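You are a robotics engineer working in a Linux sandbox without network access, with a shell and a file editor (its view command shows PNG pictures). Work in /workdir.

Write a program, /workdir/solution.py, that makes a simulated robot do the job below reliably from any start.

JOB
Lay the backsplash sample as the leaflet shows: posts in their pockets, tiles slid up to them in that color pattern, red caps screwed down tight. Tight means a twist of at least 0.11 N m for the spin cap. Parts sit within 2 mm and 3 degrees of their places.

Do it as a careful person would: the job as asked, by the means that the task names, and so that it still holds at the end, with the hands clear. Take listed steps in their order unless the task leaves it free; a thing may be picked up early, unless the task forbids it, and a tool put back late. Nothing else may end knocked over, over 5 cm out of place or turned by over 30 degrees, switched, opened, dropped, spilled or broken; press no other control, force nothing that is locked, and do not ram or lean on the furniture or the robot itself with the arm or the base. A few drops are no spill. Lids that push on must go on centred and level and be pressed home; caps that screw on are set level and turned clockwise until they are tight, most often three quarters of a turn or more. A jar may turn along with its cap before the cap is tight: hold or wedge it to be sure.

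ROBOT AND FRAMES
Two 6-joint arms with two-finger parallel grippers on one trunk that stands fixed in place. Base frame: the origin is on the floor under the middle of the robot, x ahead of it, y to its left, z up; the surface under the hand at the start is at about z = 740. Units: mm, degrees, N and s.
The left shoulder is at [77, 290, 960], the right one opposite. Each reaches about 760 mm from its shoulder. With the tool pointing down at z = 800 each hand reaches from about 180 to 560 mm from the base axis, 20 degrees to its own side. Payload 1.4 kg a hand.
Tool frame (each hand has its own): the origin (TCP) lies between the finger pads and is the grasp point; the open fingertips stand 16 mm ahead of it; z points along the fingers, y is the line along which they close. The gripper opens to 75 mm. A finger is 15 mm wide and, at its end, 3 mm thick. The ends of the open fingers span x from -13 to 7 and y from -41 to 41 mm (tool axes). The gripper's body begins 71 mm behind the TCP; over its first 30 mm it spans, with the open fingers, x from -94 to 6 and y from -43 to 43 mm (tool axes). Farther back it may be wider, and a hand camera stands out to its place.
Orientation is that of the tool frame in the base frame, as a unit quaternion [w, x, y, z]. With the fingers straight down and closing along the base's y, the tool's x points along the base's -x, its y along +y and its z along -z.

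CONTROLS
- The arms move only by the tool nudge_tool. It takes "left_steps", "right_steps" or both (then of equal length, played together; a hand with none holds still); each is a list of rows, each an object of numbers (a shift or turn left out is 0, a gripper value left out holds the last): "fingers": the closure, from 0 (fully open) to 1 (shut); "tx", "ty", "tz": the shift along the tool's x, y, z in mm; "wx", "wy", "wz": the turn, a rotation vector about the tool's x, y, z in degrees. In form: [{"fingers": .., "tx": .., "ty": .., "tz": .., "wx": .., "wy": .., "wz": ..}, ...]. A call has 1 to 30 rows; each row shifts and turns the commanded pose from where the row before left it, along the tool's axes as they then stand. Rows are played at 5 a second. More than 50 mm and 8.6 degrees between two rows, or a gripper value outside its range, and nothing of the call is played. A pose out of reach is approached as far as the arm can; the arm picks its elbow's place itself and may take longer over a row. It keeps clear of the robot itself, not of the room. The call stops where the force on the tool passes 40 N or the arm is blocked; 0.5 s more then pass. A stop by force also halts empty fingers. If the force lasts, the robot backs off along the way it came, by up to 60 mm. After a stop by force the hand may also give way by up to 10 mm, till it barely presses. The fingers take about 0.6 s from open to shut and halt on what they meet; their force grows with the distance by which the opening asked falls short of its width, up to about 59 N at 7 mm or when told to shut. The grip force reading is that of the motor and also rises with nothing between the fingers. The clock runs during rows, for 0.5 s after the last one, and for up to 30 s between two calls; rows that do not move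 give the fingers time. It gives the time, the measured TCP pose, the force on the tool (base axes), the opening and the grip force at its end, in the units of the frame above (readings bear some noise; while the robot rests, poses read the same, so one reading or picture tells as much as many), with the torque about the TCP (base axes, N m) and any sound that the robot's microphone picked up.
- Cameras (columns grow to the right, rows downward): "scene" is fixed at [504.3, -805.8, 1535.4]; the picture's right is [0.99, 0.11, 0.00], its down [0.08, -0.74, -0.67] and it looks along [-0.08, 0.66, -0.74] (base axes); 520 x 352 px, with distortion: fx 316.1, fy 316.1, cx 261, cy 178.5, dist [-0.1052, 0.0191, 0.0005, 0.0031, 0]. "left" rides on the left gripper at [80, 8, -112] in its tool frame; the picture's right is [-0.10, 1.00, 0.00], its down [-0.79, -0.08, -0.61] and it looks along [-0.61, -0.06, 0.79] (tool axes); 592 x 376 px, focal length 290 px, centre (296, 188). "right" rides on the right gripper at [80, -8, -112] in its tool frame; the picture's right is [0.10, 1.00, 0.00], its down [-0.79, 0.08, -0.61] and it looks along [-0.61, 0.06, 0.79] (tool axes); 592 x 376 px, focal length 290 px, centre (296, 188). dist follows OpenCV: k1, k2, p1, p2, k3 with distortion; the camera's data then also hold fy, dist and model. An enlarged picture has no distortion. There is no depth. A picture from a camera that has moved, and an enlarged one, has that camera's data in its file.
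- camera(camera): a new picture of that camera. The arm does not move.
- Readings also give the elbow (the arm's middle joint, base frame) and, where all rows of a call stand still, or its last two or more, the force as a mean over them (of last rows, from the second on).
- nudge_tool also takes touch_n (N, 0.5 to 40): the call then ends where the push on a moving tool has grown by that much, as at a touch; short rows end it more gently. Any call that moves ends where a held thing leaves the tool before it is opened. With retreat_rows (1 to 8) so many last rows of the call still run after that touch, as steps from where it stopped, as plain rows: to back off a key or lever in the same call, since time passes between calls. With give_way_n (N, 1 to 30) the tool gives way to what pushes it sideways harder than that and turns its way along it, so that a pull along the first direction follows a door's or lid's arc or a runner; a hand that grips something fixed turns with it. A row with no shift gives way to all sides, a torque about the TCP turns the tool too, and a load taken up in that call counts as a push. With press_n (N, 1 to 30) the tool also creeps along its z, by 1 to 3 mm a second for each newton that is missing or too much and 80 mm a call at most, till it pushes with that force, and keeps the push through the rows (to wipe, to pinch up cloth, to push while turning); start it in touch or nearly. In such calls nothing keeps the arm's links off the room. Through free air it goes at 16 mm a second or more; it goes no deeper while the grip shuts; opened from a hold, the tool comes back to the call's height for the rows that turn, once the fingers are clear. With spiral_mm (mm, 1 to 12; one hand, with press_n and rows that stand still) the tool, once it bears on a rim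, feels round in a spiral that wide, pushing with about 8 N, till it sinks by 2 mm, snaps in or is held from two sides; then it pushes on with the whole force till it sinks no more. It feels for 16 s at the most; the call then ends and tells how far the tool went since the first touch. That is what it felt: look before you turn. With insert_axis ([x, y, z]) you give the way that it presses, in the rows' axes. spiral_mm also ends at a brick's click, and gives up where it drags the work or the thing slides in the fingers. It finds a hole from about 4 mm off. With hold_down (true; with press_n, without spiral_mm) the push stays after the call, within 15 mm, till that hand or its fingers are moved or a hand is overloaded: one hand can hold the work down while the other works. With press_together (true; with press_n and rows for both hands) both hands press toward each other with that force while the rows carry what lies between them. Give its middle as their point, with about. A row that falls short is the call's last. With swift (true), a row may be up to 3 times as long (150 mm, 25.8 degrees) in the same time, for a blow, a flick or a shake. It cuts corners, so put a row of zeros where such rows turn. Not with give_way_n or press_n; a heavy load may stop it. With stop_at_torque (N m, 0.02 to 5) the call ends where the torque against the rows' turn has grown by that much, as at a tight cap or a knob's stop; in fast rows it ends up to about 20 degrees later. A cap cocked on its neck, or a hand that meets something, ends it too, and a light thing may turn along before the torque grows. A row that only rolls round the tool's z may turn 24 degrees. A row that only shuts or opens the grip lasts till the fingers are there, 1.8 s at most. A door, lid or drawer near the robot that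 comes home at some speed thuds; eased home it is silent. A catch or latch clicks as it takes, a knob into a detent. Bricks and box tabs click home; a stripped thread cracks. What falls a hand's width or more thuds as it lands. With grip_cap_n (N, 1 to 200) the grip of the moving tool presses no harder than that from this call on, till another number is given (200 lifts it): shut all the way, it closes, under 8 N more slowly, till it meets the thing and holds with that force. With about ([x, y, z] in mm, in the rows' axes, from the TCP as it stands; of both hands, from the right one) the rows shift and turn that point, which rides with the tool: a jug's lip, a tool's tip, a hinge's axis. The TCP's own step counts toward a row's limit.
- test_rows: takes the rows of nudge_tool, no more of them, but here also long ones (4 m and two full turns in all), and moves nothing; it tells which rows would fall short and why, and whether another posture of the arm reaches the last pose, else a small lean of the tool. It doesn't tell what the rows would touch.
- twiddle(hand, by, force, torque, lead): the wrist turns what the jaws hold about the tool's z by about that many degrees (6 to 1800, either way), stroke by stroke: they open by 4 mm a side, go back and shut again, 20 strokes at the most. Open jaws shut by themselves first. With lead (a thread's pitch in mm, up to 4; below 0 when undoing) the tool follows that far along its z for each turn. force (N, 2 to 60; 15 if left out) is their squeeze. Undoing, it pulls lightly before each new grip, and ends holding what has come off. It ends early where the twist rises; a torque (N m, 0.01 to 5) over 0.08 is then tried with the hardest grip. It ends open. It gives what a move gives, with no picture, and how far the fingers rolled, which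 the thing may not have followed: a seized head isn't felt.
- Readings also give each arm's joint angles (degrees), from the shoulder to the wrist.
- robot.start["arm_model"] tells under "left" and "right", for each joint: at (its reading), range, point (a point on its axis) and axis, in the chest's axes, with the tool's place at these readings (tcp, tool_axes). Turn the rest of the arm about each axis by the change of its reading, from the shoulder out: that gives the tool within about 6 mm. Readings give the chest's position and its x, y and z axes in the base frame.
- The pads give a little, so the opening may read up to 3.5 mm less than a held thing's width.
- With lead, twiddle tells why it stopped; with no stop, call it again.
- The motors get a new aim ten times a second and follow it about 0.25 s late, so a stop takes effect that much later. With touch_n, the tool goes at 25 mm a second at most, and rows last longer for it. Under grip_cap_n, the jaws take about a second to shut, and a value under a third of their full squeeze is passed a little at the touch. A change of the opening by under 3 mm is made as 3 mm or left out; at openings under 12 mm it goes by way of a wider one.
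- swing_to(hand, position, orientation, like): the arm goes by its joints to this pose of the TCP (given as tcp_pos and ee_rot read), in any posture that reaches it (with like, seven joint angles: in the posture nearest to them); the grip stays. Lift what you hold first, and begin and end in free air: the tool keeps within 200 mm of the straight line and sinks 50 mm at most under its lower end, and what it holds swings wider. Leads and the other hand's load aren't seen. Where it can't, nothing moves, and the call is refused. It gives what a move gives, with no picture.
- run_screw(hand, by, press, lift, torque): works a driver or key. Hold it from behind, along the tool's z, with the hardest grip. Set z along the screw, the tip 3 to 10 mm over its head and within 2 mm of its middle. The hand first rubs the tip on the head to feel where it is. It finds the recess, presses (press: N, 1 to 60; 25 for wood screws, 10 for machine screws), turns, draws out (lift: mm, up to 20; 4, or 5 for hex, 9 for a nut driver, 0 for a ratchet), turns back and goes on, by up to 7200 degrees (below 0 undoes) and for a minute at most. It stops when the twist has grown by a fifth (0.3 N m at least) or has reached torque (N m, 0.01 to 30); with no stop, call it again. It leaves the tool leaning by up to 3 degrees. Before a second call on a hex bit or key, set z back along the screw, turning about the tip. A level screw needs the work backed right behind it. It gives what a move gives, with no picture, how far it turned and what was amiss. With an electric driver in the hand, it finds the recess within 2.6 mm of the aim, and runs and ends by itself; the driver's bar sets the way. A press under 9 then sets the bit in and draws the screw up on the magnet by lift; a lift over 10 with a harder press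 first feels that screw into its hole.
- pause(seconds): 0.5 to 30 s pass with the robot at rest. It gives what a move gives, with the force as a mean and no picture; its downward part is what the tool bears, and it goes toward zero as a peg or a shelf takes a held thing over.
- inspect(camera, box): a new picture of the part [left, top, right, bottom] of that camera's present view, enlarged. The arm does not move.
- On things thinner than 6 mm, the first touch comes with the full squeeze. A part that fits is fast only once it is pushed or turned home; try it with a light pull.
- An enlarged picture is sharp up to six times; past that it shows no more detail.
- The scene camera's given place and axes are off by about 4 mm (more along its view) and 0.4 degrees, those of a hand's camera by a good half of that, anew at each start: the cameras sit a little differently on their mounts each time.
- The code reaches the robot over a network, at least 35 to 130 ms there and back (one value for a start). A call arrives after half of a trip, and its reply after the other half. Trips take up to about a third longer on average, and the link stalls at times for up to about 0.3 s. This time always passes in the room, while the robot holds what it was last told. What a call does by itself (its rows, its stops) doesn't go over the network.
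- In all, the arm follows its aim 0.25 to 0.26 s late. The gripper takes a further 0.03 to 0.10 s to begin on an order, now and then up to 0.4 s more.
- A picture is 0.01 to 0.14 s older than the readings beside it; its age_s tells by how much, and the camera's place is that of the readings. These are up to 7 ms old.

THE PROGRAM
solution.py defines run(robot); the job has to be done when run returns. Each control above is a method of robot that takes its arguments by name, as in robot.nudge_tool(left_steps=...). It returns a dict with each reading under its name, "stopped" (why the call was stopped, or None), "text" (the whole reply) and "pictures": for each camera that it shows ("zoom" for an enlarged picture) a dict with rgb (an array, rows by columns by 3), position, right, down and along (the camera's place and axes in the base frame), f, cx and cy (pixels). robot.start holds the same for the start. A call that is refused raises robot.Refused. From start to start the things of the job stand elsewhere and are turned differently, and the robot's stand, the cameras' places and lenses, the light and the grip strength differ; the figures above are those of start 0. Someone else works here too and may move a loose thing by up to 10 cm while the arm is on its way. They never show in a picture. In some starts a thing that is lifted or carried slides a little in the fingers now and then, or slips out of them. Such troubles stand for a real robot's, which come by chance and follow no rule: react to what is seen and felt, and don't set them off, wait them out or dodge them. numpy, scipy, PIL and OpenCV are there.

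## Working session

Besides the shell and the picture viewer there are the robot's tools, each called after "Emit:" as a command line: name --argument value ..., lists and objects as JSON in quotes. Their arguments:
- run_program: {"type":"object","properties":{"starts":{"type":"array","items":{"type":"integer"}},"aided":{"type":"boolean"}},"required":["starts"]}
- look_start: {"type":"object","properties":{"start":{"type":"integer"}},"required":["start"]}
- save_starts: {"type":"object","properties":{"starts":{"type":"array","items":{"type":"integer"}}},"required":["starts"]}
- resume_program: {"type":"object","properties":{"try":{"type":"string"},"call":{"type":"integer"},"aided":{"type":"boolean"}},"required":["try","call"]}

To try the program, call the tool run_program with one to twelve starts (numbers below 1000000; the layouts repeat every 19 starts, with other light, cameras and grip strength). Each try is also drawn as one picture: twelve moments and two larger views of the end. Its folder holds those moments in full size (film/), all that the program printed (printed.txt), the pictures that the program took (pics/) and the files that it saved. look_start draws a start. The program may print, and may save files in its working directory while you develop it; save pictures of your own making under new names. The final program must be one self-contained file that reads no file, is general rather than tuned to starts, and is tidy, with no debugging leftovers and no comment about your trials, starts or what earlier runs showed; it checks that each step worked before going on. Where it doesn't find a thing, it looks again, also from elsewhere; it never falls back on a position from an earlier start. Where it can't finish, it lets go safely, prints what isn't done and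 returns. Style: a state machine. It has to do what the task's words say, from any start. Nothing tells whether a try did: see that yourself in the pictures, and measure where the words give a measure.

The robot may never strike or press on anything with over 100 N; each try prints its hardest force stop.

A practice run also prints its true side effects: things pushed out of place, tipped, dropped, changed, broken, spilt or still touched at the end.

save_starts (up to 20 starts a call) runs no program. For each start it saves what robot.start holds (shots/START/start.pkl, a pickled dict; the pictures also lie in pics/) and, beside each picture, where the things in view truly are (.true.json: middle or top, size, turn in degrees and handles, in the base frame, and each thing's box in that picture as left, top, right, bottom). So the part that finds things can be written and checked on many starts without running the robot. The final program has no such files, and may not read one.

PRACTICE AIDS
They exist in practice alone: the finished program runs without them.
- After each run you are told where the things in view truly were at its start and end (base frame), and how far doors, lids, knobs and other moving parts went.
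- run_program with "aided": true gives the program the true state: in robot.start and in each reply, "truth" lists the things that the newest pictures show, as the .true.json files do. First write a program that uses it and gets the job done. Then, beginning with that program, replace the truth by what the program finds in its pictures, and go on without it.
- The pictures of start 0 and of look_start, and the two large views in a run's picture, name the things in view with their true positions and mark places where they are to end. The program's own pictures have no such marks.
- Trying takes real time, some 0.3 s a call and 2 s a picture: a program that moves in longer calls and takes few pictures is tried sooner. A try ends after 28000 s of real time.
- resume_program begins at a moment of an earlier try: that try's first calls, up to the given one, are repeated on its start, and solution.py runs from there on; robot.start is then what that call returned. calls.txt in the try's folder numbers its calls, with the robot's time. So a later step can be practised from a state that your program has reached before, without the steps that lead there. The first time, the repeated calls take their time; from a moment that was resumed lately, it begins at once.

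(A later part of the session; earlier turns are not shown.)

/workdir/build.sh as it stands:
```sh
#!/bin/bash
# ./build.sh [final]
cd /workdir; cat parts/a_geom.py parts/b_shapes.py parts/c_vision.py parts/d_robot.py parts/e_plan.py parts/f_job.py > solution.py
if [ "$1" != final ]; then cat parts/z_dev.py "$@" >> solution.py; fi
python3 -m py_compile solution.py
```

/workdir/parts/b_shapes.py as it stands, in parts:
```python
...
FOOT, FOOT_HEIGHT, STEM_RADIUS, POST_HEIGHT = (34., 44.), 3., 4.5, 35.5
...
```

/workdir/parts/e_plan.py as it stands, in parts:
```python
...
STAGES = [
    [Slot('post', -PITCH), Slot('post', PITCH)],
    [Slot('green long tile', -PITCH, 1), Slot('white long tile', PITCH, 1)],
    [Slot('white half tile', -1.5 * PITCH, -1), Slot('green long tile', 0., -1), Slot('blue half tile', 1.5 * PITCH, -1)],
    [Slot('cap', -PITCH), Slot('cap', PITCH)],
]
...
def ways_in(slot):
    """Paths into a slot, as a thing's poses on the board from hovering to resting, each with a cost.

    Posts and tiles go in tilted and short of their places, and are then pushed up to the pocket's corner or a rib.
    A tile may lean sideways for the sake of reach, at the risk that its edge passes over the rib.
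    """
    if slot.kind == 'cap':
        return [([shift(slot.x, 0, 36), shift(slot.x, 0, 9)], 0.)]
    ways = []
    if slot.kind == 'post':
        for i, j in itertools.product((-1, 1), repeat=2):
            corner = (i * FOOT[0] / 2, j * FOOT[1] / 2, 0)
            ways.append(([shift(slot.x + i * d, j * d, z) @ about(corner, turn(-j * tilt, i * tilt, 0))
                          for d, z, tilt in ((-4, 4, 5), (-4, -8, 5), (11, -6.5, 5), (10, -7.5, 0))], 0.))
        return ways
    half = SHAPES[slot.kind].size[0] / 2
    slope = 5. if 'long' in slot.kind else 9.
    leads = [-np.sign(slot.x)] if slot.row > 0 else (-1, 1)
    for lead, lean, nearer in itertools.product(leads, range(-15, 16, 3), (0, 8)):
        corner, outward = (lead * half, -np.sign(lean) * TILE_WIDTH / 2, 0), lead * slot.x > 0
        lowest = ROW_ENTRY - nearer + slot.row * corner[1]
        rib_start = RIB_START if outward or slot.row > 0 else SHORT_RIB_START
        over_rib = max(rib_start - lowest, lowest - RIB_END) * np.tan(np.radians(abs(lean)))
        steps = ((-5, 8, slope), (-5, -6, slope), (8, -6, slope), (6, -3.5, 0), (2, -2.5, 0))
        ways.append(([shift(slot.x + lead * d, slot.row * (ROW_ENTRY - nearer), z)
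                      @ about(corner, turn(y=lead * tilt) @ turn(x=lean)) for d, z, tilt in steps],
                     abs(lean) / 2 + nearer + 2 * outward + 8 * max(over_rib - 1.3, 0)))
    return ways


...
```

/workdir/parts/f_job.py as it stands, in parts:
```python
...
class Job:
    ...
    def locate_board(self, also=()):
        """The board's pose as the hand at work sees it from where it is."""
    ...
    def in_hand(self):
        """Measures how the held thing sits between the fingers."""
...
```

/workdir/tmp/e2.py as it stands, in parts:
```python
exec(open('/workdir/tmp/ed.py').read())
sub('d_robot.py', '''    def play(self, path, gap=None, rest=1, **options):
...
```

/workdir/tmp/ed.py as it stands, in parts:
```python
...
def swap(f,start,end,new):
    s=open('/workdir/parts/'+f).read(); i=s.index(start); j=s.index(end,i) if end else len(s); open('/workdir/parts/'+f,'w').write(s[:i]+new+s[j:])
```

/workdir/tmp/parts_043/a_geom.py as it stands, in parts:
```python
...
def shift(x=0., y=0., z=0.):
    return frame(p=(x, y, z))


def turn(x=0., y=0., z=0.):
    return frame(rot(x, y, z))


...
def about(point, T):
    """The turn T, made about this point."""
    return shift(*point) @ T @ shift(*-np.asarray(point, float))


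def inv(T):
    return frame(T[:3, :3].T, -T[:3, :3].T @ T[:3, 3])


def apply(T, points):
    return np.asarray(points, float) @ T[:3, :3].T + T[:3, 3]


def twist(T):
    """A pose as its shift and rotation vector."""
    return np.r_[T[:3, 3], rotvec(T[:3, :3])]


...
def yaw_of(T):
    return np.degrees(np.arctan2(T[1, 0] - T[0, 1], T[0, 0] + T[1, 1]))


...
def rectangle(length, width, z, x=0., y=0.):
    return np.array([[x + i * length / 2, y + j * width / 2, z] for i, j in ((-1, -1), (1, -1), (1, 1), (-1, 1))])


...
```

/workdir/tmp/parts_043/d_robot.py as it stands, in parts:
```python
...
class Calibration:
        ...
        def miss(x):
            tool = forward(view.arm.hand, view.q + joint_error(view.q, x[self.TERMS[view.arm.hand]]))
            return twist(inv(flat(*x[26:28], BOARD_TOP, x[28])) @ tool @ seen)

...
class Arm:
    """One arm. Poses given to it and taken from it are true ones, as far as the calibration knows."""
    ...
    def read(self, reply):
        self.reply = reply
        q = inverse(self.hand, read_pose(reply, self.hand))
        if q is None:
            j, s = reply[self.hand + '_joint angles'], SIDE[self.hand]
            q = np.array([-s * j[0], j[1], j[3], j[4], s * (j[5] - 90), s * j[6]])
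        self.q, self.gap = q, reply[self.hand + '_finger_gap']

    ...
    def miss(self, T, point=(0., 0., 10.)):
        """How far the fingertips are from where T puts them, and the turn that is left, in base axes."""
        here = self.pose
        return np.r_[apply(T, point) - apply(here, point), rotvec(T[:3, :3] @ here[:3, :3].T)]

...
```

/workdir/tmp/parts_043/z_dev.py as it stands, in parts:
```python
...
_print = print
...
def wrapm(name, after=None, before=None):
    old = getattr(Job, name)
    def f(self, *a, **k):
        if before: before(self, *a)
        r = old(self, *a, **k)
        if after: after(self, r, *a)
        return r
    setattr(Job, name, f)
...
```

Emit:
run_program --starts '[10,181,200,219,172,175,194,223,201,198]' --aided true

```text
start 10: the program ran to its end; ended at 200 s after 148 calls; force stops 0; side effects: none; picture: runs/047_start10/film.png
truly, at the start (base frame, mm): tile backer board middle [545.0, -120.0, 749.0], turned 91.0 degrees; green long tile middle [600.0, -473.0, 758.0], turned -98.0 degrees; white long tile middle [653.0, 188.0, 758.0], turned -92.0 degrees; green long tile middle [573.0, 191.0, 758.0], turned -92.0 degrees; white half tile middle [521.0, -462.0, 758.0], turned -98.0 degrees; blue half tile middle [441.0, -452.0, 758.0], turned -98.0 degrees; leveling post middle [442.0, 277.0, 764.0], turned 15.0 degrees; leveling post middle [354.0, -421.0, 764.0], turned 127.0 degrees; spin cap middle [506.0, 271.0, 760.0], turned 156.0 degrees; spin cap middle [457.0, -537.0, 760.0], turned -176.0 degrees; right tile board middle [486.0, -458.0, 747.0], turned -98.0 degrees; left tile board middle [538.0, 193.0, 747.0], turned -92.0 degrees
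truly, at the end (base frame, mm): tile backer board middle [545.0, -120.0, 749.0], turned 91.0 degrees; green long tile middle [600.0, -473.0, 758.0], turned -98.0 degrees; white long tile middle [653.0, 188.0, 758.0], turned -92.0 degrees; green long tile middle [573.0, 191.0, 758.0], turned -92.0 degrees; white half tile middle [521.0, -462.0, 758.0], turned -98.0 degrees; blue half tile middle [441.0, -452.0, 758.0], turned -98.0 degrees; leveling post middle [543.0, -44.0, 768.0], turned -89.0 degrees; leveling post middle [546.0, -197.0, 768.0], turned -89.0 degrees; spin cap middle [506.0, 271.0, 760.0], turned 156.0 degrees; spin cap middle [457.0, -537.0, 760.0], turned -176.0 degrees; right tile board middle [486.0, -458.0, 747.0], turned -98.0 degrees; left tile board middle [538.0, 193.0, 747.0], turned -92.0 degrees
  left post right [-0.4  0.6  0.1  0.2  0.4  0.1]
  right post left [ 1.7  2.3  3.7  4.6 -5.7  0.2]
[87] The right post does not sit as it should.
  right post right [ 1.8  0.9  3.5  0.2 -6.8  0.8]
[117] The right post does not sit as it should.
  right post right [-0.6  0.3 -0.1 -0.1 -0.   0.2]
[147] Not done: rear left green long tile, rear right white long tile, front left white half tile, front middle green long tile, front right blue half tile, left cap, right cap.

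start 181: the program ran to its end; ended at 189 s after 135 calls; force stops 0; side effects: none; picture: runs/047_start181/film.png
truly, at the start (base frame, mm): tile backer board middle [545.0, -120.0, 749.0], turned 91.0 degrees; green long tile middle [600.0, -473.0, 758.0], turned -98.0 degrees; white long tile middle [653.0, 188.0, 758.0], turned -92.0 degrees; green long tile middle [573.0, 191.0, 758.0], turned -92.0 degrees; white half tile middle [521.0, -462.0, 758.0], turned -98.0 degrees; blue half tile middle [441.0, -452.0, 758.0], turned -98.0 degrees; leveling post middle [442.0, 277.0, 764.0], turned 15.0 degrees; leveling post middle [354.0, -421.0, 764.0], turned 127.0 degrees; spin cap middle [506.0, 271.0, 760.0], turned 156.0 degrees; spin cap middle [457.0, -537.0, 760.0], turned -176.0 degrees; right tile board middle [486.0, -458.0, 747.0], turned -98.0 degrees; left tile board middle [538.0, 193.0, 747.0], turned -92.0 degrees
truly, at the end (base frame, mm): tile backer board middle [545.0, -121.0, 749.0], turned 91.0 degrees; green long tile middle [600.0, -473.0, 758.0], turned -98.0 degrees; white long tile middle [653.0, 188.0, 758.0], turned -92.0 degrees; green long tile middle [573.0, 191.0, 758.0], turned -92.0 degrees; white half tile middle [521.0, -462.0, 758.0], turned -98.0 degrees; blue half tile middle [441.0, -452.0, 758.0], turned -98.0 degrees; leveling post middle [543.0, -45.0, 768.0], turned -89.0 degrees; leveling post middle [546.0, -198.0, 768.0], turned -89.0 degrees; spin cap middle [506.0, 271.0, 760.0], turned 156.0 degrees; spin cap middle [457.0, -537.0, 760.0], turned -176.0 degrees; right tile board middle [486.0, -458.0, 747.0], turned -98.0 degrees; left tile board middle [538.0, 193.0, 747.0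], turned -92.0 degrees
  left post right [-0.3  0.6  0.1  0.3  0.7  0.1]
  right post left [ 2.5  3.6  4.7 -0.4  0.1  0. ]
[102] The right post does not sit as it should.
  right post right [-0.7  0.5 -0.   0.   0.1 -0.1]
[134] Not done: rear left green long tile, rear right white long tile, front left white half tile, front middle green long tile, front right blue half tile, left cap, right cap.

start 200: the program ran to its end; ended at 129 s after 96 calls; force stops 0; side effects: none; picture: runs/047_start200/film.png
truly, at the start (base frame, mm): tile backer board middle [545.0, -120.0, 749.0], turned 91.0 degrees; green long tile middle [600.0, -473.0, 758.0], turned -98.0 degrees; white long tile middle [653.0, 188.0, 758.0], turned -92.0 degrees; green long tile middle [573.0, 191.0, 758.0], turned -92.0 degrees; white half tile middle [521.0, -462.0, 758.0], turned -98.0 degrees; blue half tile middle [441.0, -452.0, 758.0], turned -98.0 degrees; leveling post middle [442.0, 277.0, 764.0], turned 15.0 degrees; leveling post middle [354.0, -421.0, 764.0], turned 127.0 degrees; spin cap middle [506.0, 271.0, 760.0], turned 156.0 degrees; spin cap middle [457.0, -537.0, 760.0], turned -176.0 degrees; left tile board middle [538.0, 193.0, 747.0], turned -92.0 degrees; right tile board middle [486.0, -458.0, 747.0], turned -98.0 degrees
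truly, at the end (base frame, mm): tile backer board middle [545.0, -120.0, 749.0], turned 91.0 degrees; green long tile middle [600.0, -473.0, 758.0], turned -98.0 degrees; white long tile middle [653.0, 188.0, 758.0], turned -92.0 degrees; green long tile middle [573.0, 191.0, 758.0], turned -92.0 degrees; white half tile middle [521.0, -462.0, 758.0], turned -98.0 degrees; blue half tile middle [441.0, -452.0, 758.0], turned -98.0 degrees; leveling post middle [543.0, -43.0, 768.0], turned -89.0 degrees; leveling post middle [546.0, -197.0, 768.0], turned -89.0 degrees; spin cap middle [506.0, 271.0, 760.0], turned 156.0 degrees; spin cap middle [457.0, -537.0, 760.0], turned -176.0 degrees; right tile board middle [486.0, -458.0, 747.0], turned -98.0 degrees; left tile board middle [538.0, 193.0, 747.0], turned -92.0 degrees; cold handle middle [594.0, 700.0, 787.0], turned -90.0 degrees
  left post right [-0.4  0.6  0.   0.1  0.7  0.4]
  right post left [-0.  -0.8  0.9 -0.5  0.2  0.1]
[95] Not done: rear left green long tile, rear right white long tile, front left white half tile, front middle green long tile, front right blue half tile, left cap, right cap.

start 219: the program ran to its end; ended at 171 s after 135 calls; force stops 0; side effects: none; picture: runs/047_start219/film.png
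truly, at the start (base frame, mm): tile backer board middle [545.0, -120.0, 749.0], turned 91.0 degrees; green long tile middle [600.0, -473.0, 758.0], turned -98.0 degrees; white long tile middle [653.0, 188.0, 758.0], turned -92.0 degrees; green long tile middle [573.0, 191.0, 758.0], turned -92.0 degrees; white half tile middle [521.0, -462.0, 758.0], turned -98.0 degrees; blue half tile middle [441.0, -452.0, 758.0], turned -98.0 degrees; leveling post middle [442.0, 277.0, 764.0], turned 15.0 degrees; leveling post middle [354.0, -421.0, 764.0], turned 127.0 degrees; spin cap middle [506.0, 271.0, 760.0], turned 156.0 degrees; spin cap middle [457.0, -537.0, 760.0], turned -176.0 degrees; right tile board middle [486.0, -458.0, 747.0], turned -98.0 degrees
truly, at the end (base frame, mm): tile backer board middle [545.0, -120.0, 749.0], turned 91.0 degrees; green long tile middle [600.0, -473.0, 758.0], turned -98.0 degrees; white long tile middle [653.0, 188.0, 758.0], turned -92.0 degrees; green long tile middle [573.0, 191.0, 758.0], turned -92.0 degrees; white half tile middle [521.0, -462.0, 758.0], turned -98.0 degrees; blue half tile middle [441.0, -452.0, 758.0], turned -98.0 degrees; leveling post middle [543.0, -44.0, 768.0], turned -89.0 degrees; leveling post middle [546.0, -197.0, 768.0], turned -89.0 degrees; spin cap middle [506.0, 271.0, 760.0], turned 156.0 degrees; spin cap middle [457.0, -537.0, 760.0], turned -176.0 degrees; right tile board middle [486.0, -458.0, 747.0], turned -98.0 degrees; left tile board middle [538.0, 193.0, 747.0], turned -92.0 degrees
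  left post right [-0.7  0.5 -0.   0.2  0.3  0.1]
  right post left [ 2.2  3.   4.6  4.8 -6.3  0.1]
[96] The right post does not sit as it should.
  right post right [-0.5  0.3 -0.1 -0.   0.  -0.1]
[134] Not done: rear left green long tile, rear right white long tile, front left white half tile, front middle green long tile, front right blue half tile, left cap, right cap.

start 172: the program ran to its end; ended at 156 s after 120 calls; force stops 0; side effects: none; picture: runs/047_start172/film.png
truly, at the start (base frame, mm): tile backer board middle [384.0, -96.0, 749.0], turned -98.0 degrees; green long tile middle [533.0, -512.0, 758.0], turned -79.0 degrees; white long tile middle [510.0, 205.0, 758.0], turned -90.0 degrees; green long tile middle [430.0, 205.0, 758.0], turned -90.0 degrees; white half tile middle [455.0, -528.0, 758.0], turned -79.0 degrees; blue half tile middle [376.0, -544.0, 758.0], turned -79.0 degrees; leveling post middle [307.0, 226.0, 764.0], turned -152.0 degrees; leveling post middle [354.0, -456.0, 763.0], turned -149.0 degrees; spin cap middle [238.0, 227.0, 759.0], turned -111.0 degrees; spin cap middle [416.0, -453.0, 760.0], turned -112.0 degrees; right tile board middle [421.0, -535.0, 747.0], turned -79.0 degrees; left tile board middle [395.0, 205.0, 747.0], turned -90.0 degrees; cold handle middle [494.0, 700.0, 787.0], turned -90.0 degrees; knurled bonnet nut middle [500.0, 783.0, 766.0], turned -90.0 degrees; bearing ring middle [590.0, 700.0, 760.0], turned -90.0 degrees
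truly, at the end (base frame, mm): tile backer board middle [384.0, -96.0, 749.0], turned -98.0 degrees; green long tile middle [533.0, -512.0, 758.0], turned -79.0 degrees; white long tile middle [510.0, 205.0, 758.0], turned -90.0 degrees; green long tile middle [430.0, 205.0, 758.0], turned -90.0 degrees; white half tile middle [455.0, -528.0, 758.0], turned -79.0 degrees; blue half tile middle [376.0, -544.0, 758.0], turned -79.0 degrees; leveling post middle [393.0, -20.0, 768.0], turned 82.0 degrees; leveling post middle [373.0, -171.0, 768.0], turned -98.0 degrees; spin cap middle [238.0, 227.0, 759.0], turned -111.0 degrees; spin cap middle [416.0, -453.0, 760.0], turned -112.0 degrees; right tile board middle [421.0, -535.0, 747.0], turned -79.0 degrees; left tile board middle [395.0, 205.0, 747.0], turned -90.0 degrees; cold handle middle [494.0, 700.0, 787.0], turned -90.0 degrees
  left post left [ 1.2 -0.2  3.4  0.5 -5.6 -0.3]
[48] The left post does not sit as it should.
  left post left [-0.5 -0.8 -0.6 -0.7  1.  -0.2]
  right post right [-0.8 -0.5  0.1 -0.3 -0.3 -0.1]
[119] Not done: rear left green long tile, rear right white long tile, front left white half tile, front middle green long tile, front right blue half tile, left cap, right cap.

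start 175: the program ran to its end; ended at 122 s after 92 calls; force stops 0; side effects: none; picture: runs/047_start175/film.png
truly, at the start (base frame, mm): tile backer board middle [534.0, -80.0, 749.0], turned -80.0 degrees; green long tile middle [610.0, -395.0, 758.0], turned -90.0 degrees; white long tile middle [610.0, 242.0, 758.0], turned -99.0 degrees; green long tile middle [531.0, 255.0, 758.0], turned -99.0 degrees; white half tile middle [530.0, -395.0, 758.0], turned -90.0 degrees; blue half tile middle [450.0, -395.0, 758.0], turned -90.0 degrees; leveling post middle [402.0, 180.0, 762.0], turned 149.0 degrees; leveling post middle [501.0, -491.0, 762.0], turned 49.0 degrees; spin cap middle [334.0, 198.0, 759.0], turned -14.0 degrees; spin cap middle [333.0, -479.0, 758.0], turned 137.0 degrees; left tile board middle [496.0, 261.0, 747.0], turned -99.0 degrees; right tile board middle [495.0, -395.0, 747.0], turned -90.0 degrees
truly, at the end (base frame, mm): tile backer board middle [534.0, -80.0, 749.0], turned -80.0 degrees; green long tile middle [610.0, -395.0, 758.0], turned -90.0 degrees; white long tile middle [610.0, 242.0, 758.0], turned -99.0 degrees; green long tile middle [531.0, 255.0, 758.0], turned -99.0 degrees; white half tile middle [530.0, -395.0, 758.0], turned -90.0 degrees; blue half tile middle [450.0, -395.0, 758.0], turned -90.0 degrees; leveling post middle [520.0, -4.0, 768.0], turned 100.0 degrees; leveling post middle [546.0, -156.0, 768.0], turned 100.0 degrees; spin cap middle [334.0, 198.0, 759.0], turned -14.0 degrees; spin cap middle [333.0, -479.0, 758.0], turned 137.0 degrees; right tile board middle [495.0, -395.0, 747.0], turned -90.0 degrees; left tile board middle [496.0, 261.0, 747.0],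 turned -99.0 degrees
  left post left [-0.3 -0.4 -0.2 -0.2  0.4  0.3]
  right post right [ 0.2 -0.  -0.8 -0.2 -0.1  0.3]
[91] Not done: rear left green long tile, rear right white long tile, front left white half tile, front middle green long tile, front right blue half tile, left cap, right cap.

start 194: the program ran to its end; ended at 169 s after 137 calls; force stops 0; side effects: none; picture: runs/047_start194/film.png
truly, at the start (base frame, mm): tile backer board middle [534.0, -80.0, 749.0], turned -80.0 degrees; green long tile middle [610.0, -395.0, 758.0], turned -90.0 degrees; white long tile middle [610.0, 242.0, 758.0], turned -99.0 degrees; green long tile middle [531.0, 255.0, 758.0], turned -99.0 degrees; white half tile middle [530.0, -395.0, 758.0], turned -90.0 degrees; blue half tile middle [450.0, -395.0, 758.0], turned -90.0 degrees; leveling post middle [402.0, 180.0, 762.0], turned 149.0 degrees; leveling post middle [501.0, -491.0, 762.0], turned 49.0 degrees; spin cap middle [334.0, 198.0, 759.0], turned -14.0 degrees; spin cap middle [333.0, -479.0, 758.0], turned 137.0 degrees; right tile board middle [495.0, -395.0, 747.0], turned -90.0 degrees; left tile board middle [496.0, 261.0, 747.0], turned -99.0 degrees
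truly, at the end (base frame, mm): tile backer board middle [534.0, -80.0, 749.0], turned -80.0 degrees; green long tile middle [610.0, -395.0, 758.0], turned -90.0 degrees; white long tile middle [610.0, 242.0, 758.0], turned -99.0 degrees; green long tile middle [531.0, 255.0, 758.0], turned -99.0 degrees; white half tile middle [530.0, -395.0, 758.0], turned -90.0 degrees; blue half tile middle [450.0, -395.0, 758.0], turned -90.0 degrees; leveling post middle [520.0, -4.0, 768.0], turned 101.0 degrees; leveling post middle [546.0, -155.0, 768.0], turned -80.0 degrees; spin cap middle [334.0, 198.0, 759.0], turned -14.0 degrees; spin cap middle [333.0, -479.0, 758.0], turned 137.0 degrees; right tile board middle [495.0, -395.0, 747.0], turned -90.0 degrees; left tile board middle [496.0, 261.0, 747.0], turned -99.0 degrees
  left post left [-0.7 -0.5  0.2 -0.1  0.   0.9]
  right post right [ 2.7 -1.6  2.8 -1.3 -0.6 -0.3]
[98] The right post does not sit as it should.
  right post right [-0.8 -0.7 -0.1  0.1 -0.2 -0. ]
[136] Not done: rear left green long tile, rear right white long tile, front left white half tile, front middle green long tile, front right blue half tile, left cap, right cap.

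start 223: the program ran to its end; ended at 144 s after 107 calls; force stops 0; side effects: none; picture: runs/047_start223/film.png
truly, at the start (base frame, mm): tile backer board middle [374.0, -35.0, 749.0], turned 93.0 degrees; green long tile middle [507.0, -343.0, 758.0], turned -85.0 degrees; white long tile middle [517.0, 295.0, 758.0], turned -120.0 degrees; green long tile middle [447.0, 335.0, 758.0], turned -120.0 degrees; white half tile middle [427.0, -349.0, 758.0], turned -85.0 degrees; blue half tile middle [347.0, -355.0, 758.0], turned -85.0 degrees; leveling post middle [367.0, 338.0, 764.0], turned -16.0 degrees; leveling post middle [232.0, -427.0, 761.0], turned -168.0 degrees; spin cap middle [314.0, 380.0, 760.0], turned -173.0 degrees; spin cap middle [360.0, -436.0, 760.0], turned -36.0 degrees; right tile board middle [392.0, -352.0, 747.0], turned -85.0 degrees; left tile board middle [417.0, 352.0, 747.0], turned -120.0 degrees; teal crew t-shirt middle [722.0, 413.0, 784.0], its own corners (two of the hem, then the upper outer ends) [[628.0, 405.0, 743.0], [732.0, 432.0, 742.0], [641.0, 284.0, 752.0], [653.0, 472.0, 741.0]], the middle of its top edge [832.0, 381.0, 744.0], 12% lying open
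truly, at the end (base frame, mm): tile backer board middle [374.0, -35.0, 749.0], turned 93.0 degrees; green long tile middle [507.0, -343.0, 758.0], turned -85.0 degrees; white long tile middle [517.0, 295.0, 758.0], turned -120.0 degrees; green long tile middle [447.0, 335.0, 758.0], turned -120.0 degrees; white half tile middle [427.0, -349.0, 758.0], turned -85.0 degrees; blue half tile middle [347.0, -356.0, 758.0], turned -85.0 degrees; leveling post middle [370.0, 41.0, 768.0], turned -87.0 degrees; leveling post middle [379.0, -112.0, 768.0], turned 94.0 degrees; spin cap middle [314.0, 380.0, 760.0], turned -173.0 degrees; spin cap middle [360.0, -436.0, 760.0], turned -36.0 degrees; right tile board middle [392.0, -352.0, 747.0], turned -85.0 degrees; left tile board middle [417.0, 352.0, 747.0], turned -120.0 degrees; cold handle middle [494.0, 800.0, 787.0], turned -90.0 degrees
  left post right [-0.4 -0.7  0.2  0.7 -0.3  0.6]
  right post left [-0.2  1.3  2.8  5.  -0.   0.2]
[78] The right post does not sit as it should.
  right post left [-0.4 -0.3  0.5  0.   0.3  0. ]
[106] Not done: rear left green long tile, rear right white long tile, front left white half tile, front middle green long tile, front right blue half tile, left cap, right cap.

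start 201: the program ran to its end; ended at 117 s after 86 calls; force stops 0; side effects: none; picture: runs/047_start201/film.png
truly, at the start (base frame, mm): tile backer board middle [405.0, -248.0, 749.0], turned -90.0 degrees; green long tile middle [510.0, -555.0, 758.0], turned -89.0 degrees; white long tile middle [459.0, 166.0, 758.0], turned -96.0 degrees; green long tile middle [380.0, 174.0, 758.0], turned -96.0 degrees; white half tile middle [430.0, -556.0, 758.0], turned -89.0 degrees; blue half tile middle [350.0, -557.0, 758.0], turned -89.0 degrees; leveling post middle [290.0, 91.0, 762.0], turned -95.0 degrees; leveling post middle [364.0, -638.0, 764.0], turned 21.0 degrees; spin cap middle [311.0, 202.0, 760.0], turned -79.0 degrees; spin cap middle [237.0, -476.0, 759.0], turned -33.0 degrees; right tile board middle [395.0, -557.0, 747.0], turned -89.0 degrees; left tile board middle [345.0, 178.0, 747.0], turned -96.0 degrees
truly, at the end (base frame, mm): tile backer board middle [405.0, -248.0, 749.0], turned -90.0 degrees; green long tile middle [510.0, -555.0, 758.0], turned -89.0 degrees; white long tile middle [459.0, 166.0, 758.0], turned -96.0 degrees; green long tile middle [380.0, 174.0, 758.0], turned -96.0 degrees; white half tile middle [430.0, -556.0, 758.0], turned -89.0 degrees; blue half tile middle [350.0, -557.0, 758.0], turned -89.0 degrees; leveling post middle [404.0, -171.0, 768.0], turned 90.0 degrees; leveling post middle [404.0, -324.0, 768.0], turned -90.0 degrees; spin cap middle [311.0, 202.0, 760.0], turned -79.0 degrees; spin cap middle [237.0, -476.0, 759.0], turned -33.0 degrees; right tile board middle [395.0, -557.0, 747.0], turned -89.0 degrees; cold handle middle [444.0, 600.0, 787.0], turned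 -90.0 degrees; knurled bonnet nut middle [450.0, 683.0, 766.0], turned -90.0 degrees; left tile board middle [345.0, 178.0, 747.0], turned -96.0 degrees; bearing ring middle [540.0, 600.0, 760.0], turned -90.0 degrees; cold index cap middle [514.0, 683.0, 757.0], turned -90.0 degrees
  left post right [-0.  -0.1 -1.2  0.5  0.7  0.1]
  right post right [-0.5 -0.5 -0.3  0.2  0.3 -0.1]
[85] Not done: rear left green long tile, rear right white long tile, front left white half tile, front middle green long tile, front right blue half tile, left cap, right cap.

start 198: the program ran to its end; ended at 117 s after 80 calls; force stops 0; side effects: none; picture: runs/047_start198/film.png
truly, at the start (base frame, mm): tile backer board middle [470.0, -111.0, 749.0], turned 103.0 degrees; green long tile middle [647.0, -446.0, 758.0], turned -88.0 degrees; white long tile middle [606.0, 233.0, 758.0], turned -87.0 degrees; green long tile middle [526.0, 228.0, 758.0], turned -87.0 degrees; white half tile middle [567.0, -449.0, 758.0], turned -88.0 degrees; blue half tile middle [487.0, -453.0, 758.0], turned -88.0 degrees; leveling post middle [436.0, 213.0, 764.0], turned 175.0 degrees; leveling post middle [377.0, -524.0, 762.0], turned 24.0 degrees; spin cap middle [346.0, 198.0, 760.0], turned -176.0 degrees; spin cap middle [371.0, -377.0, 759.0], turned -110.0 degrees; right tile board middle [532.0, -451.0, 747.0], turned -88.0 degrees; left tile board middle [491.0, 226.0, 747.0], turned -87.0 degrees; cold handle middle [594.0, 700.0, 787.0], turned -90.0 degrees
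truly, at the end (base frame, mm): tile backer board middle [470.0, -111.0, 749.0], turned 103.0 degrees; green long tile middle [647.0, -446.0, 758.0], turned -88.0 degrees; white long tile middle [606.0, 233.0, 758.0], turned -87.0 degrees; green long tile middle [526.0, 228.0, 758.0], turned -87.0 degrees; white half tile middle [567.0, -449.0, 758.0], turned -88.0 degrees; blue half tile middle [487.0, -453.0, 758.0], turned -88.0 degrees; leveling post middle [453.0, -36.0, 768.0], turned -77.0 degrees; leveling post middle [488.0, -186.0, 768.0], turned 103.0 degrees; spin cap middle [346.0, 198.0, 760.0], turned -176.0 degrees; spin cap middle [371.0, -377.0, 759.0], turned -110.0 degrees; right tile board middle [532.0, -451.0, 747.0], turned -88.0 degrees; left tile board middle [491.0, 226.0, 747.0], turned -87.0 degrees; cold handle middle [594.0, 700.0, 787.0], turned -90.0 degrees
  left post right [-0.3 -0.7 -0.2  0.1  0.3  0.3]
  right post left [ 0.7  0.6  0.2  0.1 -0.   0. ]
[79] Not done: rear left green long tile, rear right white long tile, front left white half tile, front middle green long tile, front right blue half tile, left cap, right cap.
```

```bash
cd /workdir; cat > exp/posts2.py <<'E'


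# experiment: posts only, waypoint by waypoint
del STAGES[1:]
wrapm('measure', lambda j, r, slot, *e: _print(' RESULT', slot, j.arm.hand, None if r is None else twist(inv(slot.home) @ r)))
report = lambda truth: None
JOB = []
wrapm('put', before=lambda j: JOB.append(j))
_g2 = Arm.glide
def where(job, board):
    p = inv(board) @ job.arm.pose @ inv(job.grip); x = job.route.slot.x
    c = apply(p, rectangle(*FOOT, 0)); low = c[c[:, 2].argmin()] - (x, 0, 0)
    tw = twist(shift(-x) @ p @ turn(z=180 * (abs(yaw_of(p)) > 90)))
    return '%s low %s' % (tw, low)
def _stepwise(self, poses, step=15., gap=None):
    if step != 3: return _g2(self, poses, step, gap)
    job = JOB[-1]
    for k, pose in enumerate([None] + poses):
        if k: _g2(self, [pose], step, gap)
        grip = job.grip
        try: job.in_hand()
        except Setback: pass
        board = job.locate_board([job.held])
        _print('  ', k, self.hand, where(job, board), 'miss', board[:3, :3].T @ self.miss(pose)[:3] if k else '', 'slip', twist(grip @ inv(job.grip)))
Arm.glide = _stepwise
E
./build.sh exp/posts2.py
```

```text
(no output)
```

Emit:
run_program --starts '[10,172,194,223]' --aided true

```text
start 10: the program ran to its end; ended at 138 s after 115 calls; force stops 0; side effects: none; picture: runs/048_start10/film.png
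truly, at the start (base frame, mm): tile backer board middle [545.0, -120.0, 749.0], turned 91.0 degrees; green long tile middle [600.0, -473.0, 758.0], turned -98.0 degrees; white long tile middle [653.0, 188.0, 758.0], turned -92.0 degrees; green long tile middle [573.0, 191.0, 758.0], turned -92.0 degrees; white half tile middle [521.0, -462.0, 758.0], turned -98.0 degrees; blue half tile middle [441.0, -452.0, 758.0], turned -98.0 degrees; leveling post middle [442.0, 277.0, 764.0], turned 15.0 degrees; leveling post middle [354.0, -421.0, 764.0], turned 127.0 degrees; spin cap middle [506.0, 271.0, 760.0], turned 156.0 degrees; spin cap middle [457.0, -537.0, 760.0], turned -176.0 degrees; right tile board middle [486.0, -458.0, 747.0], turned -98.0 degrees; left tile board middle [538.0, 193.0, 747.0], turned -92.0 degrees
truly, at the end (base frame, mm): tile backer board middle [545.0, -120.0, 749.0], turned 91.0 degrees; green long tile middle [600.0, -473.0, 758.0], turned -98.0 degrees; white long tile middle [653.0, 188.0, 758.0], turned -92.0 degrees; green long tile middle [573.0, 191.0, 758.0], turned -92.0 degrees; white half tile middle [521.0, -462.0, 758.0], turned -98.0 degrees; blue half tile middle [441.0, -452.0, 758.0], turned -98.0 degrees; leveling post middle [543.0, -43.0, 768.0], turned -89.0 degrees; leveling post middle [546.0, -197.0, 768.0], turned -89.0 degrees; spin cap middle [506.0, 271.0, 760.0], turned 156.0 degrees; spin cap middle [457.0, -537.0, 760.0], turned -176.0 degrees; right tile board middle [486.0, -458.0, 747.0], turned -98.0 degrees; left tile board middle [538.0, 193.0, 747.0], turned -92.0 degrees
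   0 right [ 4.3 -3.6  7.9 -4.9 -4.9  0.1] low [-12.6  18.2   4.6] miss  slip [ 0.  0.  0.  0. -0. -0.]
   1 right [ 4.5 -4.   4.3 -4.9 -5.   0.2] low [-12.4  17.8   1. ] miss [-0.2  0.5 -8.4] slip [ 0.1  0.  -0.1  0.1 -0.1  0. ]
   2 right [-0.5  0.6  1.3 -5.8 -6.4  0.6] low [-17.5  22.2  -2.8] miss [-6.8 10.7 -5.4] slip [ 0.5 -0.  -0.4  1.3 -0.5  0. ]
   3 right [-0.4  0.4 -2.1 -0.8 -1.4  0.3] low [-17.5  22.3  -2.9] miss [-7.   8.8 -6. ] slip [ 0.2 -0.  -0.2 -0.1  0.4 -0.2]
 RESULT left post right [-0.3  0.6  0.   0.4  0.6 -0.1]
   0 left [-4.5 -2.6  7.1 -4.8  4.9 -0.1] low [12.4 19.2  3.8] miss  slip [-0. -0.  0. -0. -0. -0.]
   1 left [-5.3 -3.5  4.4 -5.1  5.2 -0.1] low [11.5 18.3  0.9] miss [ 2.  -1.4 -7. ] slip [-0.  -0.   0.  -0.   0.1 -0. ]
   2 left [ 2.1  1.7  3.2 -7.   6.7  0.1] low [18.8 23.5 -1.5] miss [ 8.9  8.4 -5.9] slip [ 0.1  0.1 -0.1 -0.   0.1  0. ]
   3 left [ 1.7  1.5  1.6 -1.5  2.3  0.2] low [18.7 23.5  0.4] miss [ 8.2  6.8 -7.6] slip [ 0.1  0.1 -0.1  0.2 -0.1 -0. ]
 RESULT right post left [ 0.9  0.5  0.  -0.   0.3 -0. ]
[114] Not done: rear left green long tile, rear right white long tile, front left white half tile, front middle green long tile, front right blue half tile, left cap, right cap.

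start 172: the program ran to its end; ended at 164 s after 147 calls; force stops 0; side effects: none; picture: runs/048_start172/film.png
truly, at the start (base frame, mm): tile backer board middle [384.0, -96.0, 749.0], turned -98.0 degrees; green long tile middle [533.0, -512.0, 758.0], turned -79.0 degrees; white long tile middle [510.0, 205.0, 758.0], turned -90.0 degrees; green long tile middle [430.0, 205.0, 758.0], turned -90.0 degrees; white half tile middle [455.0, -528.0, 758.0], turned -79.0 degrees; blue half tile middle [376.0, -544.0, 758.0], turned -79.0 degrees; leveling post middle [307.0, 226.0, 764.0], turned -152.0 degrees; leveling post middle [354.0, -456.0, 763.0], turned -149.0 degrees; spin cap middle [238.0, 227.0, 759.0], turned -111.0 degrees; spin cap middle [416.0, -453.0, 760.0], turned -112.0 degrees; right tile board middle [421.0, -535.0, 747.0], turned -79.0 degrees; left tile board middle [395.0, 205.0, 747.0], turned -90.0 degrees; cold handle middle [494.0, 700.0, 787.0], turned -90.0 degrees; knurled bonnet nut middle [500.0, 783.0, 766.0], turned -90.0 degrees; bearing ring middle [590.0, 700.0, 760.0], turned -90.0 degrees
truly, at the end (base frame, mm): tile backer board middle [384.0, -96.0, 749.0], turned -98.0 degrees; green long tile middle [533.0, -512.0, 758.0], turned -79.0 degrees; white long tile middle [510.0, 205.0, 758.0], turned -90.0 degrees; green long tile middle [430.0, 205.0, 758.0], turned -90.0 degrees; white half tile middle [455.0, -528.0, 758.0], turned -79.0 degrees; blue half tile middle [376.0, -544.0, 758.0], turned -79.0 degrees; leveling post middle [393.0, -20.0, 768.0], turned 82.0 degrees; leveling post middle [373.0, -171.0, 768.0], turned -98.0 degrees; spin cap middle [238.0, 227.0, 759.0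], turned -111.0 degrees; spin cap middle [416.0, -453.0, 760.0], turned -112.0 degrees; right tile board middle [421.0, -535.0, 747.0], turned -79.0 degrees; left tile board middle [395.0, 205.0, 747.0], turned -90.0 degrees; cold handle middle [494.0, 700.0, 787.0], turned -90.0 degrees
   0 left [ 3.6  2.9  6.8  4.1 -4.6 -0.2] low [-13.3 -19.    3.9] miss  slip [ 0.   0.   0.   0.2 -0.2  0.1]
   1 left [ 5.3  3.6  5.   4.6 -2.7 -0.4] low [-11.8 -18.2   2.4] miss [-1.1 -0.3 -9.8] slip [ 1.  -0.  -0.4 -0.8  2.8 -0.3]
   2 left [-0.3 -3.   4.8  6.  -4.2 -0.6] low [-17.4 -24.6   1.3] miss [-8.8 -9.  -8.1] slip [ 0.1  0.  -0.1 -0.4  0.  -0.2]
   3 left [-1.  -2.5  2.   0.6  0.4 -0.4] low [ 15.8 -24.6   1.6] miss [-7.  -7.  -9.1] slip [-0.   0.   0.2 -0.  -0.   0.1]
 RESULT left post left [-0.9 -2.7  3.3 -4.8  0.5 -0.4]
[61] The left post does not sit as it should.
   0 left [ 4.5  2.8  7.5  4.8 -5.1 -0.3] low [-12.4 -19.    4.1] miss  slip [ 0. -0.  0. -0. -0.  0.]
   1 left [ 5.   3.4  4.2  4.9 -5.3 -0.6] low [-12.1 -18.3   0.7] miss [-0.8  0.8 -8. ] slip [ 0.   0.  -0.   0.  -0.2 -0.1]
   2 left [-0.2 -1.3  2.4  6.8 -7.3 -0.1] low [-16.9 -23.   -2.4] miss [-8.5 -8.7 -5. ] slip [ 0.1  0.1 -0.  -0.4 -0.3  0.1]
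   3 left [-0.4 -0.9 -1.5  1.7 -2.6 -0.2] low [-17.4 -22.9  -3. ] miss [-7.9 -6.5 -6.1] slip [-0.2  0.2 -0.4  0.5  0.1 -0.2]
 RESULT left post left [-0.7 -0.4  0.1 -1.   0.5  0.1]
   0 right [ 4.8  2.8  6.5  4.7 -5.4  0.1] low [-12.  -19.1   3.1] miss  slip [ 0.   0.  -0.  -0.1 -0.1 -0. ]
   1 right [ 4.4  3.5  3.9  5.1 -5.1  0.2] low [-12.4 -18.4   0.4] miss [-1.5  0.1 -7.8] slip [ 0.  -0.  -0.1  0.  -0.1  0. ]
   2 right [-0.1 -1.2  3.   7.3 -5.9  0.3] low [-16.7 -23.   -1.5] miss [-9.5 -7.5 -4.8] slip [ 0.1 -0.1 -0.3 -0.5 -0.  -0.2]
   3 right [-0.4 -0.5 -1.1  2.4 -2.4 -0.2] low [-17.4 -22.4  -2.8] miss [-8.8 -7.4 -6.1] slip [-0.1 -0.1  0.3  0.2  0.1 -0. ]
 RESULT right post right [-1.  -0.5  0.  -0.1 -0.4 -0. ]
[146] Not done: rear left green long tile, rear right white long tile, front left white half tile, front middle green long tile, front right blue half tile, left cap, right cap.

start 194: the program ran to its end; ended at 470 s after 480 calls; force stops 0; side effects: none; picture: runs/048_start194/film.png
truly, at the start (base frame, mm): tile backer board middle [534.0, -80.0, 749.0], turned -80.0 degrees; green long tile middle [610.0, -395.0, 758.0], turned -90.0 degrees; white long tile middle [610.0, 242.0, 758.0], turned -99.0 degrees; green long tile middle [531.0, 255.0, 758.0], turned -99.0 degrees; white half tile middle [530.0, -395.0, 758.0], turned -90.0 degrees; blue half tile middle [450.0, -395.0, 758.0], turned -90.0 degrees; leveling post middle [402.0, 180.0, 762.0], turned 149.0 degrees; leveling post middle [501.0, -491.0, 762.0], turned 49.0 degrees; spin cap middle [334.0, 198.0, 759.0], turned -14.0 degrees; spin cap middle [333.0, -479.0, 758.0], turned 137.0 degrees; right tile board middle [495.0, -395.0, 747.0], turned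 -90.0 degrees; left tile board middle [496.0, 261.0, 747.0], turned -99.0 degrees
truly, at the end (base frame, mm): tile backer board middle [534.0, -80.0, 749.0], turned -80.0 degrees; green long tile middle [610.0, -395.0, 758.0], turned -90.0 degrees; white long tile middle [610.0, 242.0, 758.0], turned -99.0 degrees; green long tile middle [531.0, 255.0, 758.0], turned -99.0 degrees; white half tile middle [530.0, -395.0, 758.0], turned -90.0 degrees; blue half tile middle [450.0, -395.0, 758.0], turned -90.0 degrees; leveling post middle [521.0, -4.0, 771.0], turned 103.0 degrees; leveling post middle [501.0, -491.0, 762.0], turned 49.0 degrees; spin cap middle [334.0, 198.0, 759.0], turned -14.0 degrees; spin cap middle [333.0, -479.0, 758.0], turned 137.0 degrees; right tile board middle [495.0, -395.0, 747.0], turned -90.0 degrees; left tile board middle [496.0, 261.0, 747.0], turned -99.0 degrees
9] miss  slip [-0.1 -0.1  0.1 -0.   0.1 -0. ]
   1 left [ 3.3  3.4  6.9  4.8 -5.1 -0.3] low [-13.6 -18.3   3.6] miss [  0.7   0.9 -10.3] slip [ 0.  -0.   0.  -0.1 -0.  -0.1]
   2 left [-2.5 -2.6  4.7  6.5 -6.7 -0.1] low [-19.3 -24.4   0.2] miss [-7.7 -7.7 -7.4] slip [ 0.   0.  -0.   0.   0.1  0.3]
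   3 left [-1.8 -2.   4.8  1.7 -2.1 -0.2] low [-18.8 -23.9   3.5] miss [ -7.4  -6.8 -11.4] slip [-0.  -0.1  0.  -0.  -0.1 -0.2]
 RESULT left post left [ 1.2 -0.8  3.  -0.3 -6.3  1. ]
[352] The left post does not sit as it should.
   0 left [ 4.2  4.2  8.2  4.7 -4.9 -0.1] low [-12.8 -17.6   5. ] miss  slip [-0.  -0.   0.  -0.1  0.  -0. ]
   1 left [ 5.   4.8  7.   4.9 -5.2 -0.2] low [-11.9 -17.    3.6] miss [ -1.1  -1.2 -11. ] slip [-0.  -0.1  0.1 -0.1  0.  -0. ]
   2 left [-2.3 -2.5  4.6  6.5 -6.8  0.1] low [-19.  -24.3   0.2] miss [-8.  -8.2 -8. ] slip [ 0.   0.1 -0.1  0.   0.   0.3]
   3 left [-2.2 -2.3  4.7  1.6 -2.  -0.1] low [-19.2 -24.3   3.6] miss [ -7.2  -7.1 -11.6] slip [-0.  -0.1  0.1 -0.1 -0.  -0.2]
 RESULT left post left [ 1.2 -1.   3.  -0.4 -6.3  1.2]
[393] The left post does not sit as it should.
   0 left [ 4.7  4.1  7.3  5.  -5.2 -0. ] low [-12.2 -17.8   3.8] miss  slip [ 0.  0. -0.  0. -0. -0.]
   1 left [ 5.1  4.4  7.1  5.2 -5.5 -0.1] low [-11.7 -17.4   3.5] miss [ -0.7   0.  -10.4] slip [ 0. -0.  0. -0. -0. -0.]
   2 left [-2.5 -2.9  4.8  6.8 -6.8  0.1] low [-19.2 -24.7   0.2] miss [-7.2 -7.4 -7.6] slip [ 0.   0.1 -0.   0.1  0.1  0.2]
   3 left [-2.1 -2.2  5.   1.7 -1.8 -0.1] low [-19.2 -24.1   3.8] miss [ -5.9  -7.3 -11.4] slip [-0.1 -0.1  0.1 -0.1 -0.  -0.2]
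 RESULT left post left [ 1.1 -0.3  3.  -0.3 -6.4  1. ]
[434] The left post does not sit as it should.
   0 left [ 3.1  3.5  8.   4.5 -4.7 -0.3] low [-13.9 -18.3   4.9] miss  slip [-0.1 -0.1  0.1 -0.1  0.1 -0. ]
   1 left [ 4.6  4.9  7.2  4.8 -5.1 -0.3] low [-12.4 -16.9   3.9] miss [ -0.4  -1.  -11. ] slip [ 0.1  0.  -0.  -0.  -0.1  0. ]
   2 left [-2.5 -2.8  4.6  6.4 -6.7  0.3] low [-19.1 -24.6   0.2] miss [-7.7 -8.3 -8.1] slip [ 0.   0.  -0.   0.   0.   0.3]
   3 left [-2.2 -2.5  4.9  1.3 -1.7  0.2] low [-19.1 -24.5   3.9] miss [ -7.   -7.2 -11.8] slip [-0.1 -0.1  0.1 -0.  -0.  -0.1]
 RESULT left post left [  2.7  -0.4   5.2  -0.1 -12.7   3.3]
[477] The left post does not sit as it should.
[479] Not done: left post, right post, rear left green long tile, rear right white long tile, front left white half tile, front middle green long tile, front right blue half tile, left cap, right cap.

start 223: the program ran to its end; ended at 136 s after 115 calls; force stops 0; side effects: none; picture: runs/048_start223/film.png
truly, at the start (base frame, mm): tile backer board middle [374.0, -35.0, 749.0], turned 93.0 degrees; green long tile middle [507.0, -343.0, 758.0], turned -85.0 degrees; white long tile middle [517.0, 295.0, 758.0], turned -120.0 degrees; green long tile middle [447.0, 335.0, 758.0], turned -120.0 degrees; white half tile middle [427.0, -349.0, 758.0], turned -85.0 degrees; blue half tile middle [347.0, -355.0, 758.0], turned -85.0 degrees; leveling post middle [367.0, 338.0, 764.0], turned -16.0 degrees; leveling post middle [232.0, -427.0, 761.0], turned -168.0 degrees; spin cap middle [314.0, 380.0, 760.0], turned -173.0 degrees; spin cap middle [360.0, -436.0, 760.0], turned -36.0 degrees; right tile board middle [392.0, -352.0, 747.0],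 turned -85.0 degrees; left tile board middle [417.0, 352.0, 747.0], turned -120.0 degrees; teal crew t-shirt middle [722.0, 413.0, 784.0], its own corners (two of the hem, then the upper outer ends) [[628.0, 405.0, 743.0], [732.0, 432.0, 742.0], [641.0, 284.0, 752.0], [653.0, 472.0, 741.0]], the middle of its top edge [832.0, 381.0, 744.0], 12% lying open
truly, at the end (base frame, mm): tile backer board middle [374.0, -35.0, 749.0], turned 93.0 degrees; green long tile middle [507.0, -343.0, 758.0], turned -85.0 degrees; white long tile middle [517.0, 295.0, 758.0], turned -120.0 degrees; green long tile middle [447.0, 335.0, 758.0], turned -120.0 degrees; white half tile middle [427.0, -349.0, 758.0], turned -85.0 degrees; blue half tile middle [347.0, -355.0, 758.0], turned -85.0 degrees; leveling post middle [370.0, 41.0, 768.0], turned -87.0 degrees; leveling post middle [379.0, -112.0, 768.0], turned 94.0 degrees; spin cap middle [314.0, 380.0, 760.0], turned -173.0 degrees; spin cap middle [360.0, -436.0, 760.0], turned -36.0 degrees; right tile board middle [392.0, -352.0, 747.0], turned -85.0 degrees; left tile board middle [417.0, 352.0, 747.0], turned -120.0 degrees; cold handle middle [494.0, 800.0, 787.0], turned -90.0 degrees
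   0 right [ 5.2  3.1  7.7  6.1 -5.3 -0.2] low [-11.7 -18.7   3.8] miss  slip [-0.  -0.   0.  -0.1  0.  -0. ]
   1 right [ 4.1  4.   4.4  5.5 -5.2 -0.3] low [-12.9 -17.7   0.8] miss [-0.5  0.8 -8. ] slip [-0.   0.1  0.1  0.1 -0.1 -0.1]
   2 right [ 1.2  0.3  3.8  9.2 -8.5  1.9] low [-14.6 -21.8  -2.2] miss [-7.4 -8.6 -4.7] slip [-1.5 -0.6  1.7 -2.3  2.   1.1]
   3 right [ 0.2 -0.3 -1.5  2.8 -2.4  0.6] low [-16.6 -22.4  -3.3] miss [-8.  -7.7 -7. ] slip [ 1.5  0.7 -1.8  1.7 -1.5 -1. ]
 RESULT left post right [-0.8 -0.8 -0.4 -0.2 -0.2  0.3]
[67] Setback in GRASP: the post is not where it was seen.
[74] No post is where it was seen.
   0 left [ 3.   3.7  8.6  4.9 -4.7 -0.1] low [-13.9 -18.2   5.4] miss  slip [-0.  0.  0. -0. -0. -0.]
   1 left [ 4.2  4.9  4.4  5.  -4.6 -0.1] low [-12.7 -16.9   1.2] miss [-0.  -0.9 -7.7] slip [ 0.1 -0.  -0.1  0.1 -0.2  0. ]
   2 left [-0.   0.7  2.   6.8 -6.9 -0.1] low [-16.8 -21.   -2.6] miss [ -9.8 -10.2  -4.2] slip [-0.  -0.  -0.1 -0.1  0.1 -0. ]
   3 left [-0.3 -0.2 -2.   2.6 -0.9 -0. ] low [-17.3 -22.1  -3.3] miss [-8.4 -7.9 -6. ] slip [ 0.3 -0.  -0.5 -0.7 -0.8  0. ]
 RESULT right post left [-0.4 -0.4  0.4  0.   0.5  0. ]
[114] Not done: rear left green long tile, rear right white long tile, front left white half tile, front middle green long tile, front right blue half tile, left cap, right cap.
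```

```bash
cd /workdir; python3 - <<'E'
exec(open('/workdir/tmp/ed.py').read())
swap('e_plan.py',"            ways.append(([shift(slot.x + i * d, j * d, z)","        return ways\n    half",'''            steps = ((-3.5, 4, 1), (-3.5, -8, 1), (11, -6.5, 1), (10, -7.5, 0))
            ways.append(([shift(slot.x + i * d, j * d, z) @ about(corner, turn(-7 * j * tilted, 10 * i * tilted, 0))
                          for d, z, tilted in steps], 0.))
''')
s=open('exp/posts2.py').read()
s=s.replace("        _print('  ', k,","        if k in (1, 2): _print('  ', k,")
s+="PATIENCE = 4\n"
open('exp/posts2.py','w').write(s)
E
./build.sh exp/posts2.py
```

```text
(no output)
```

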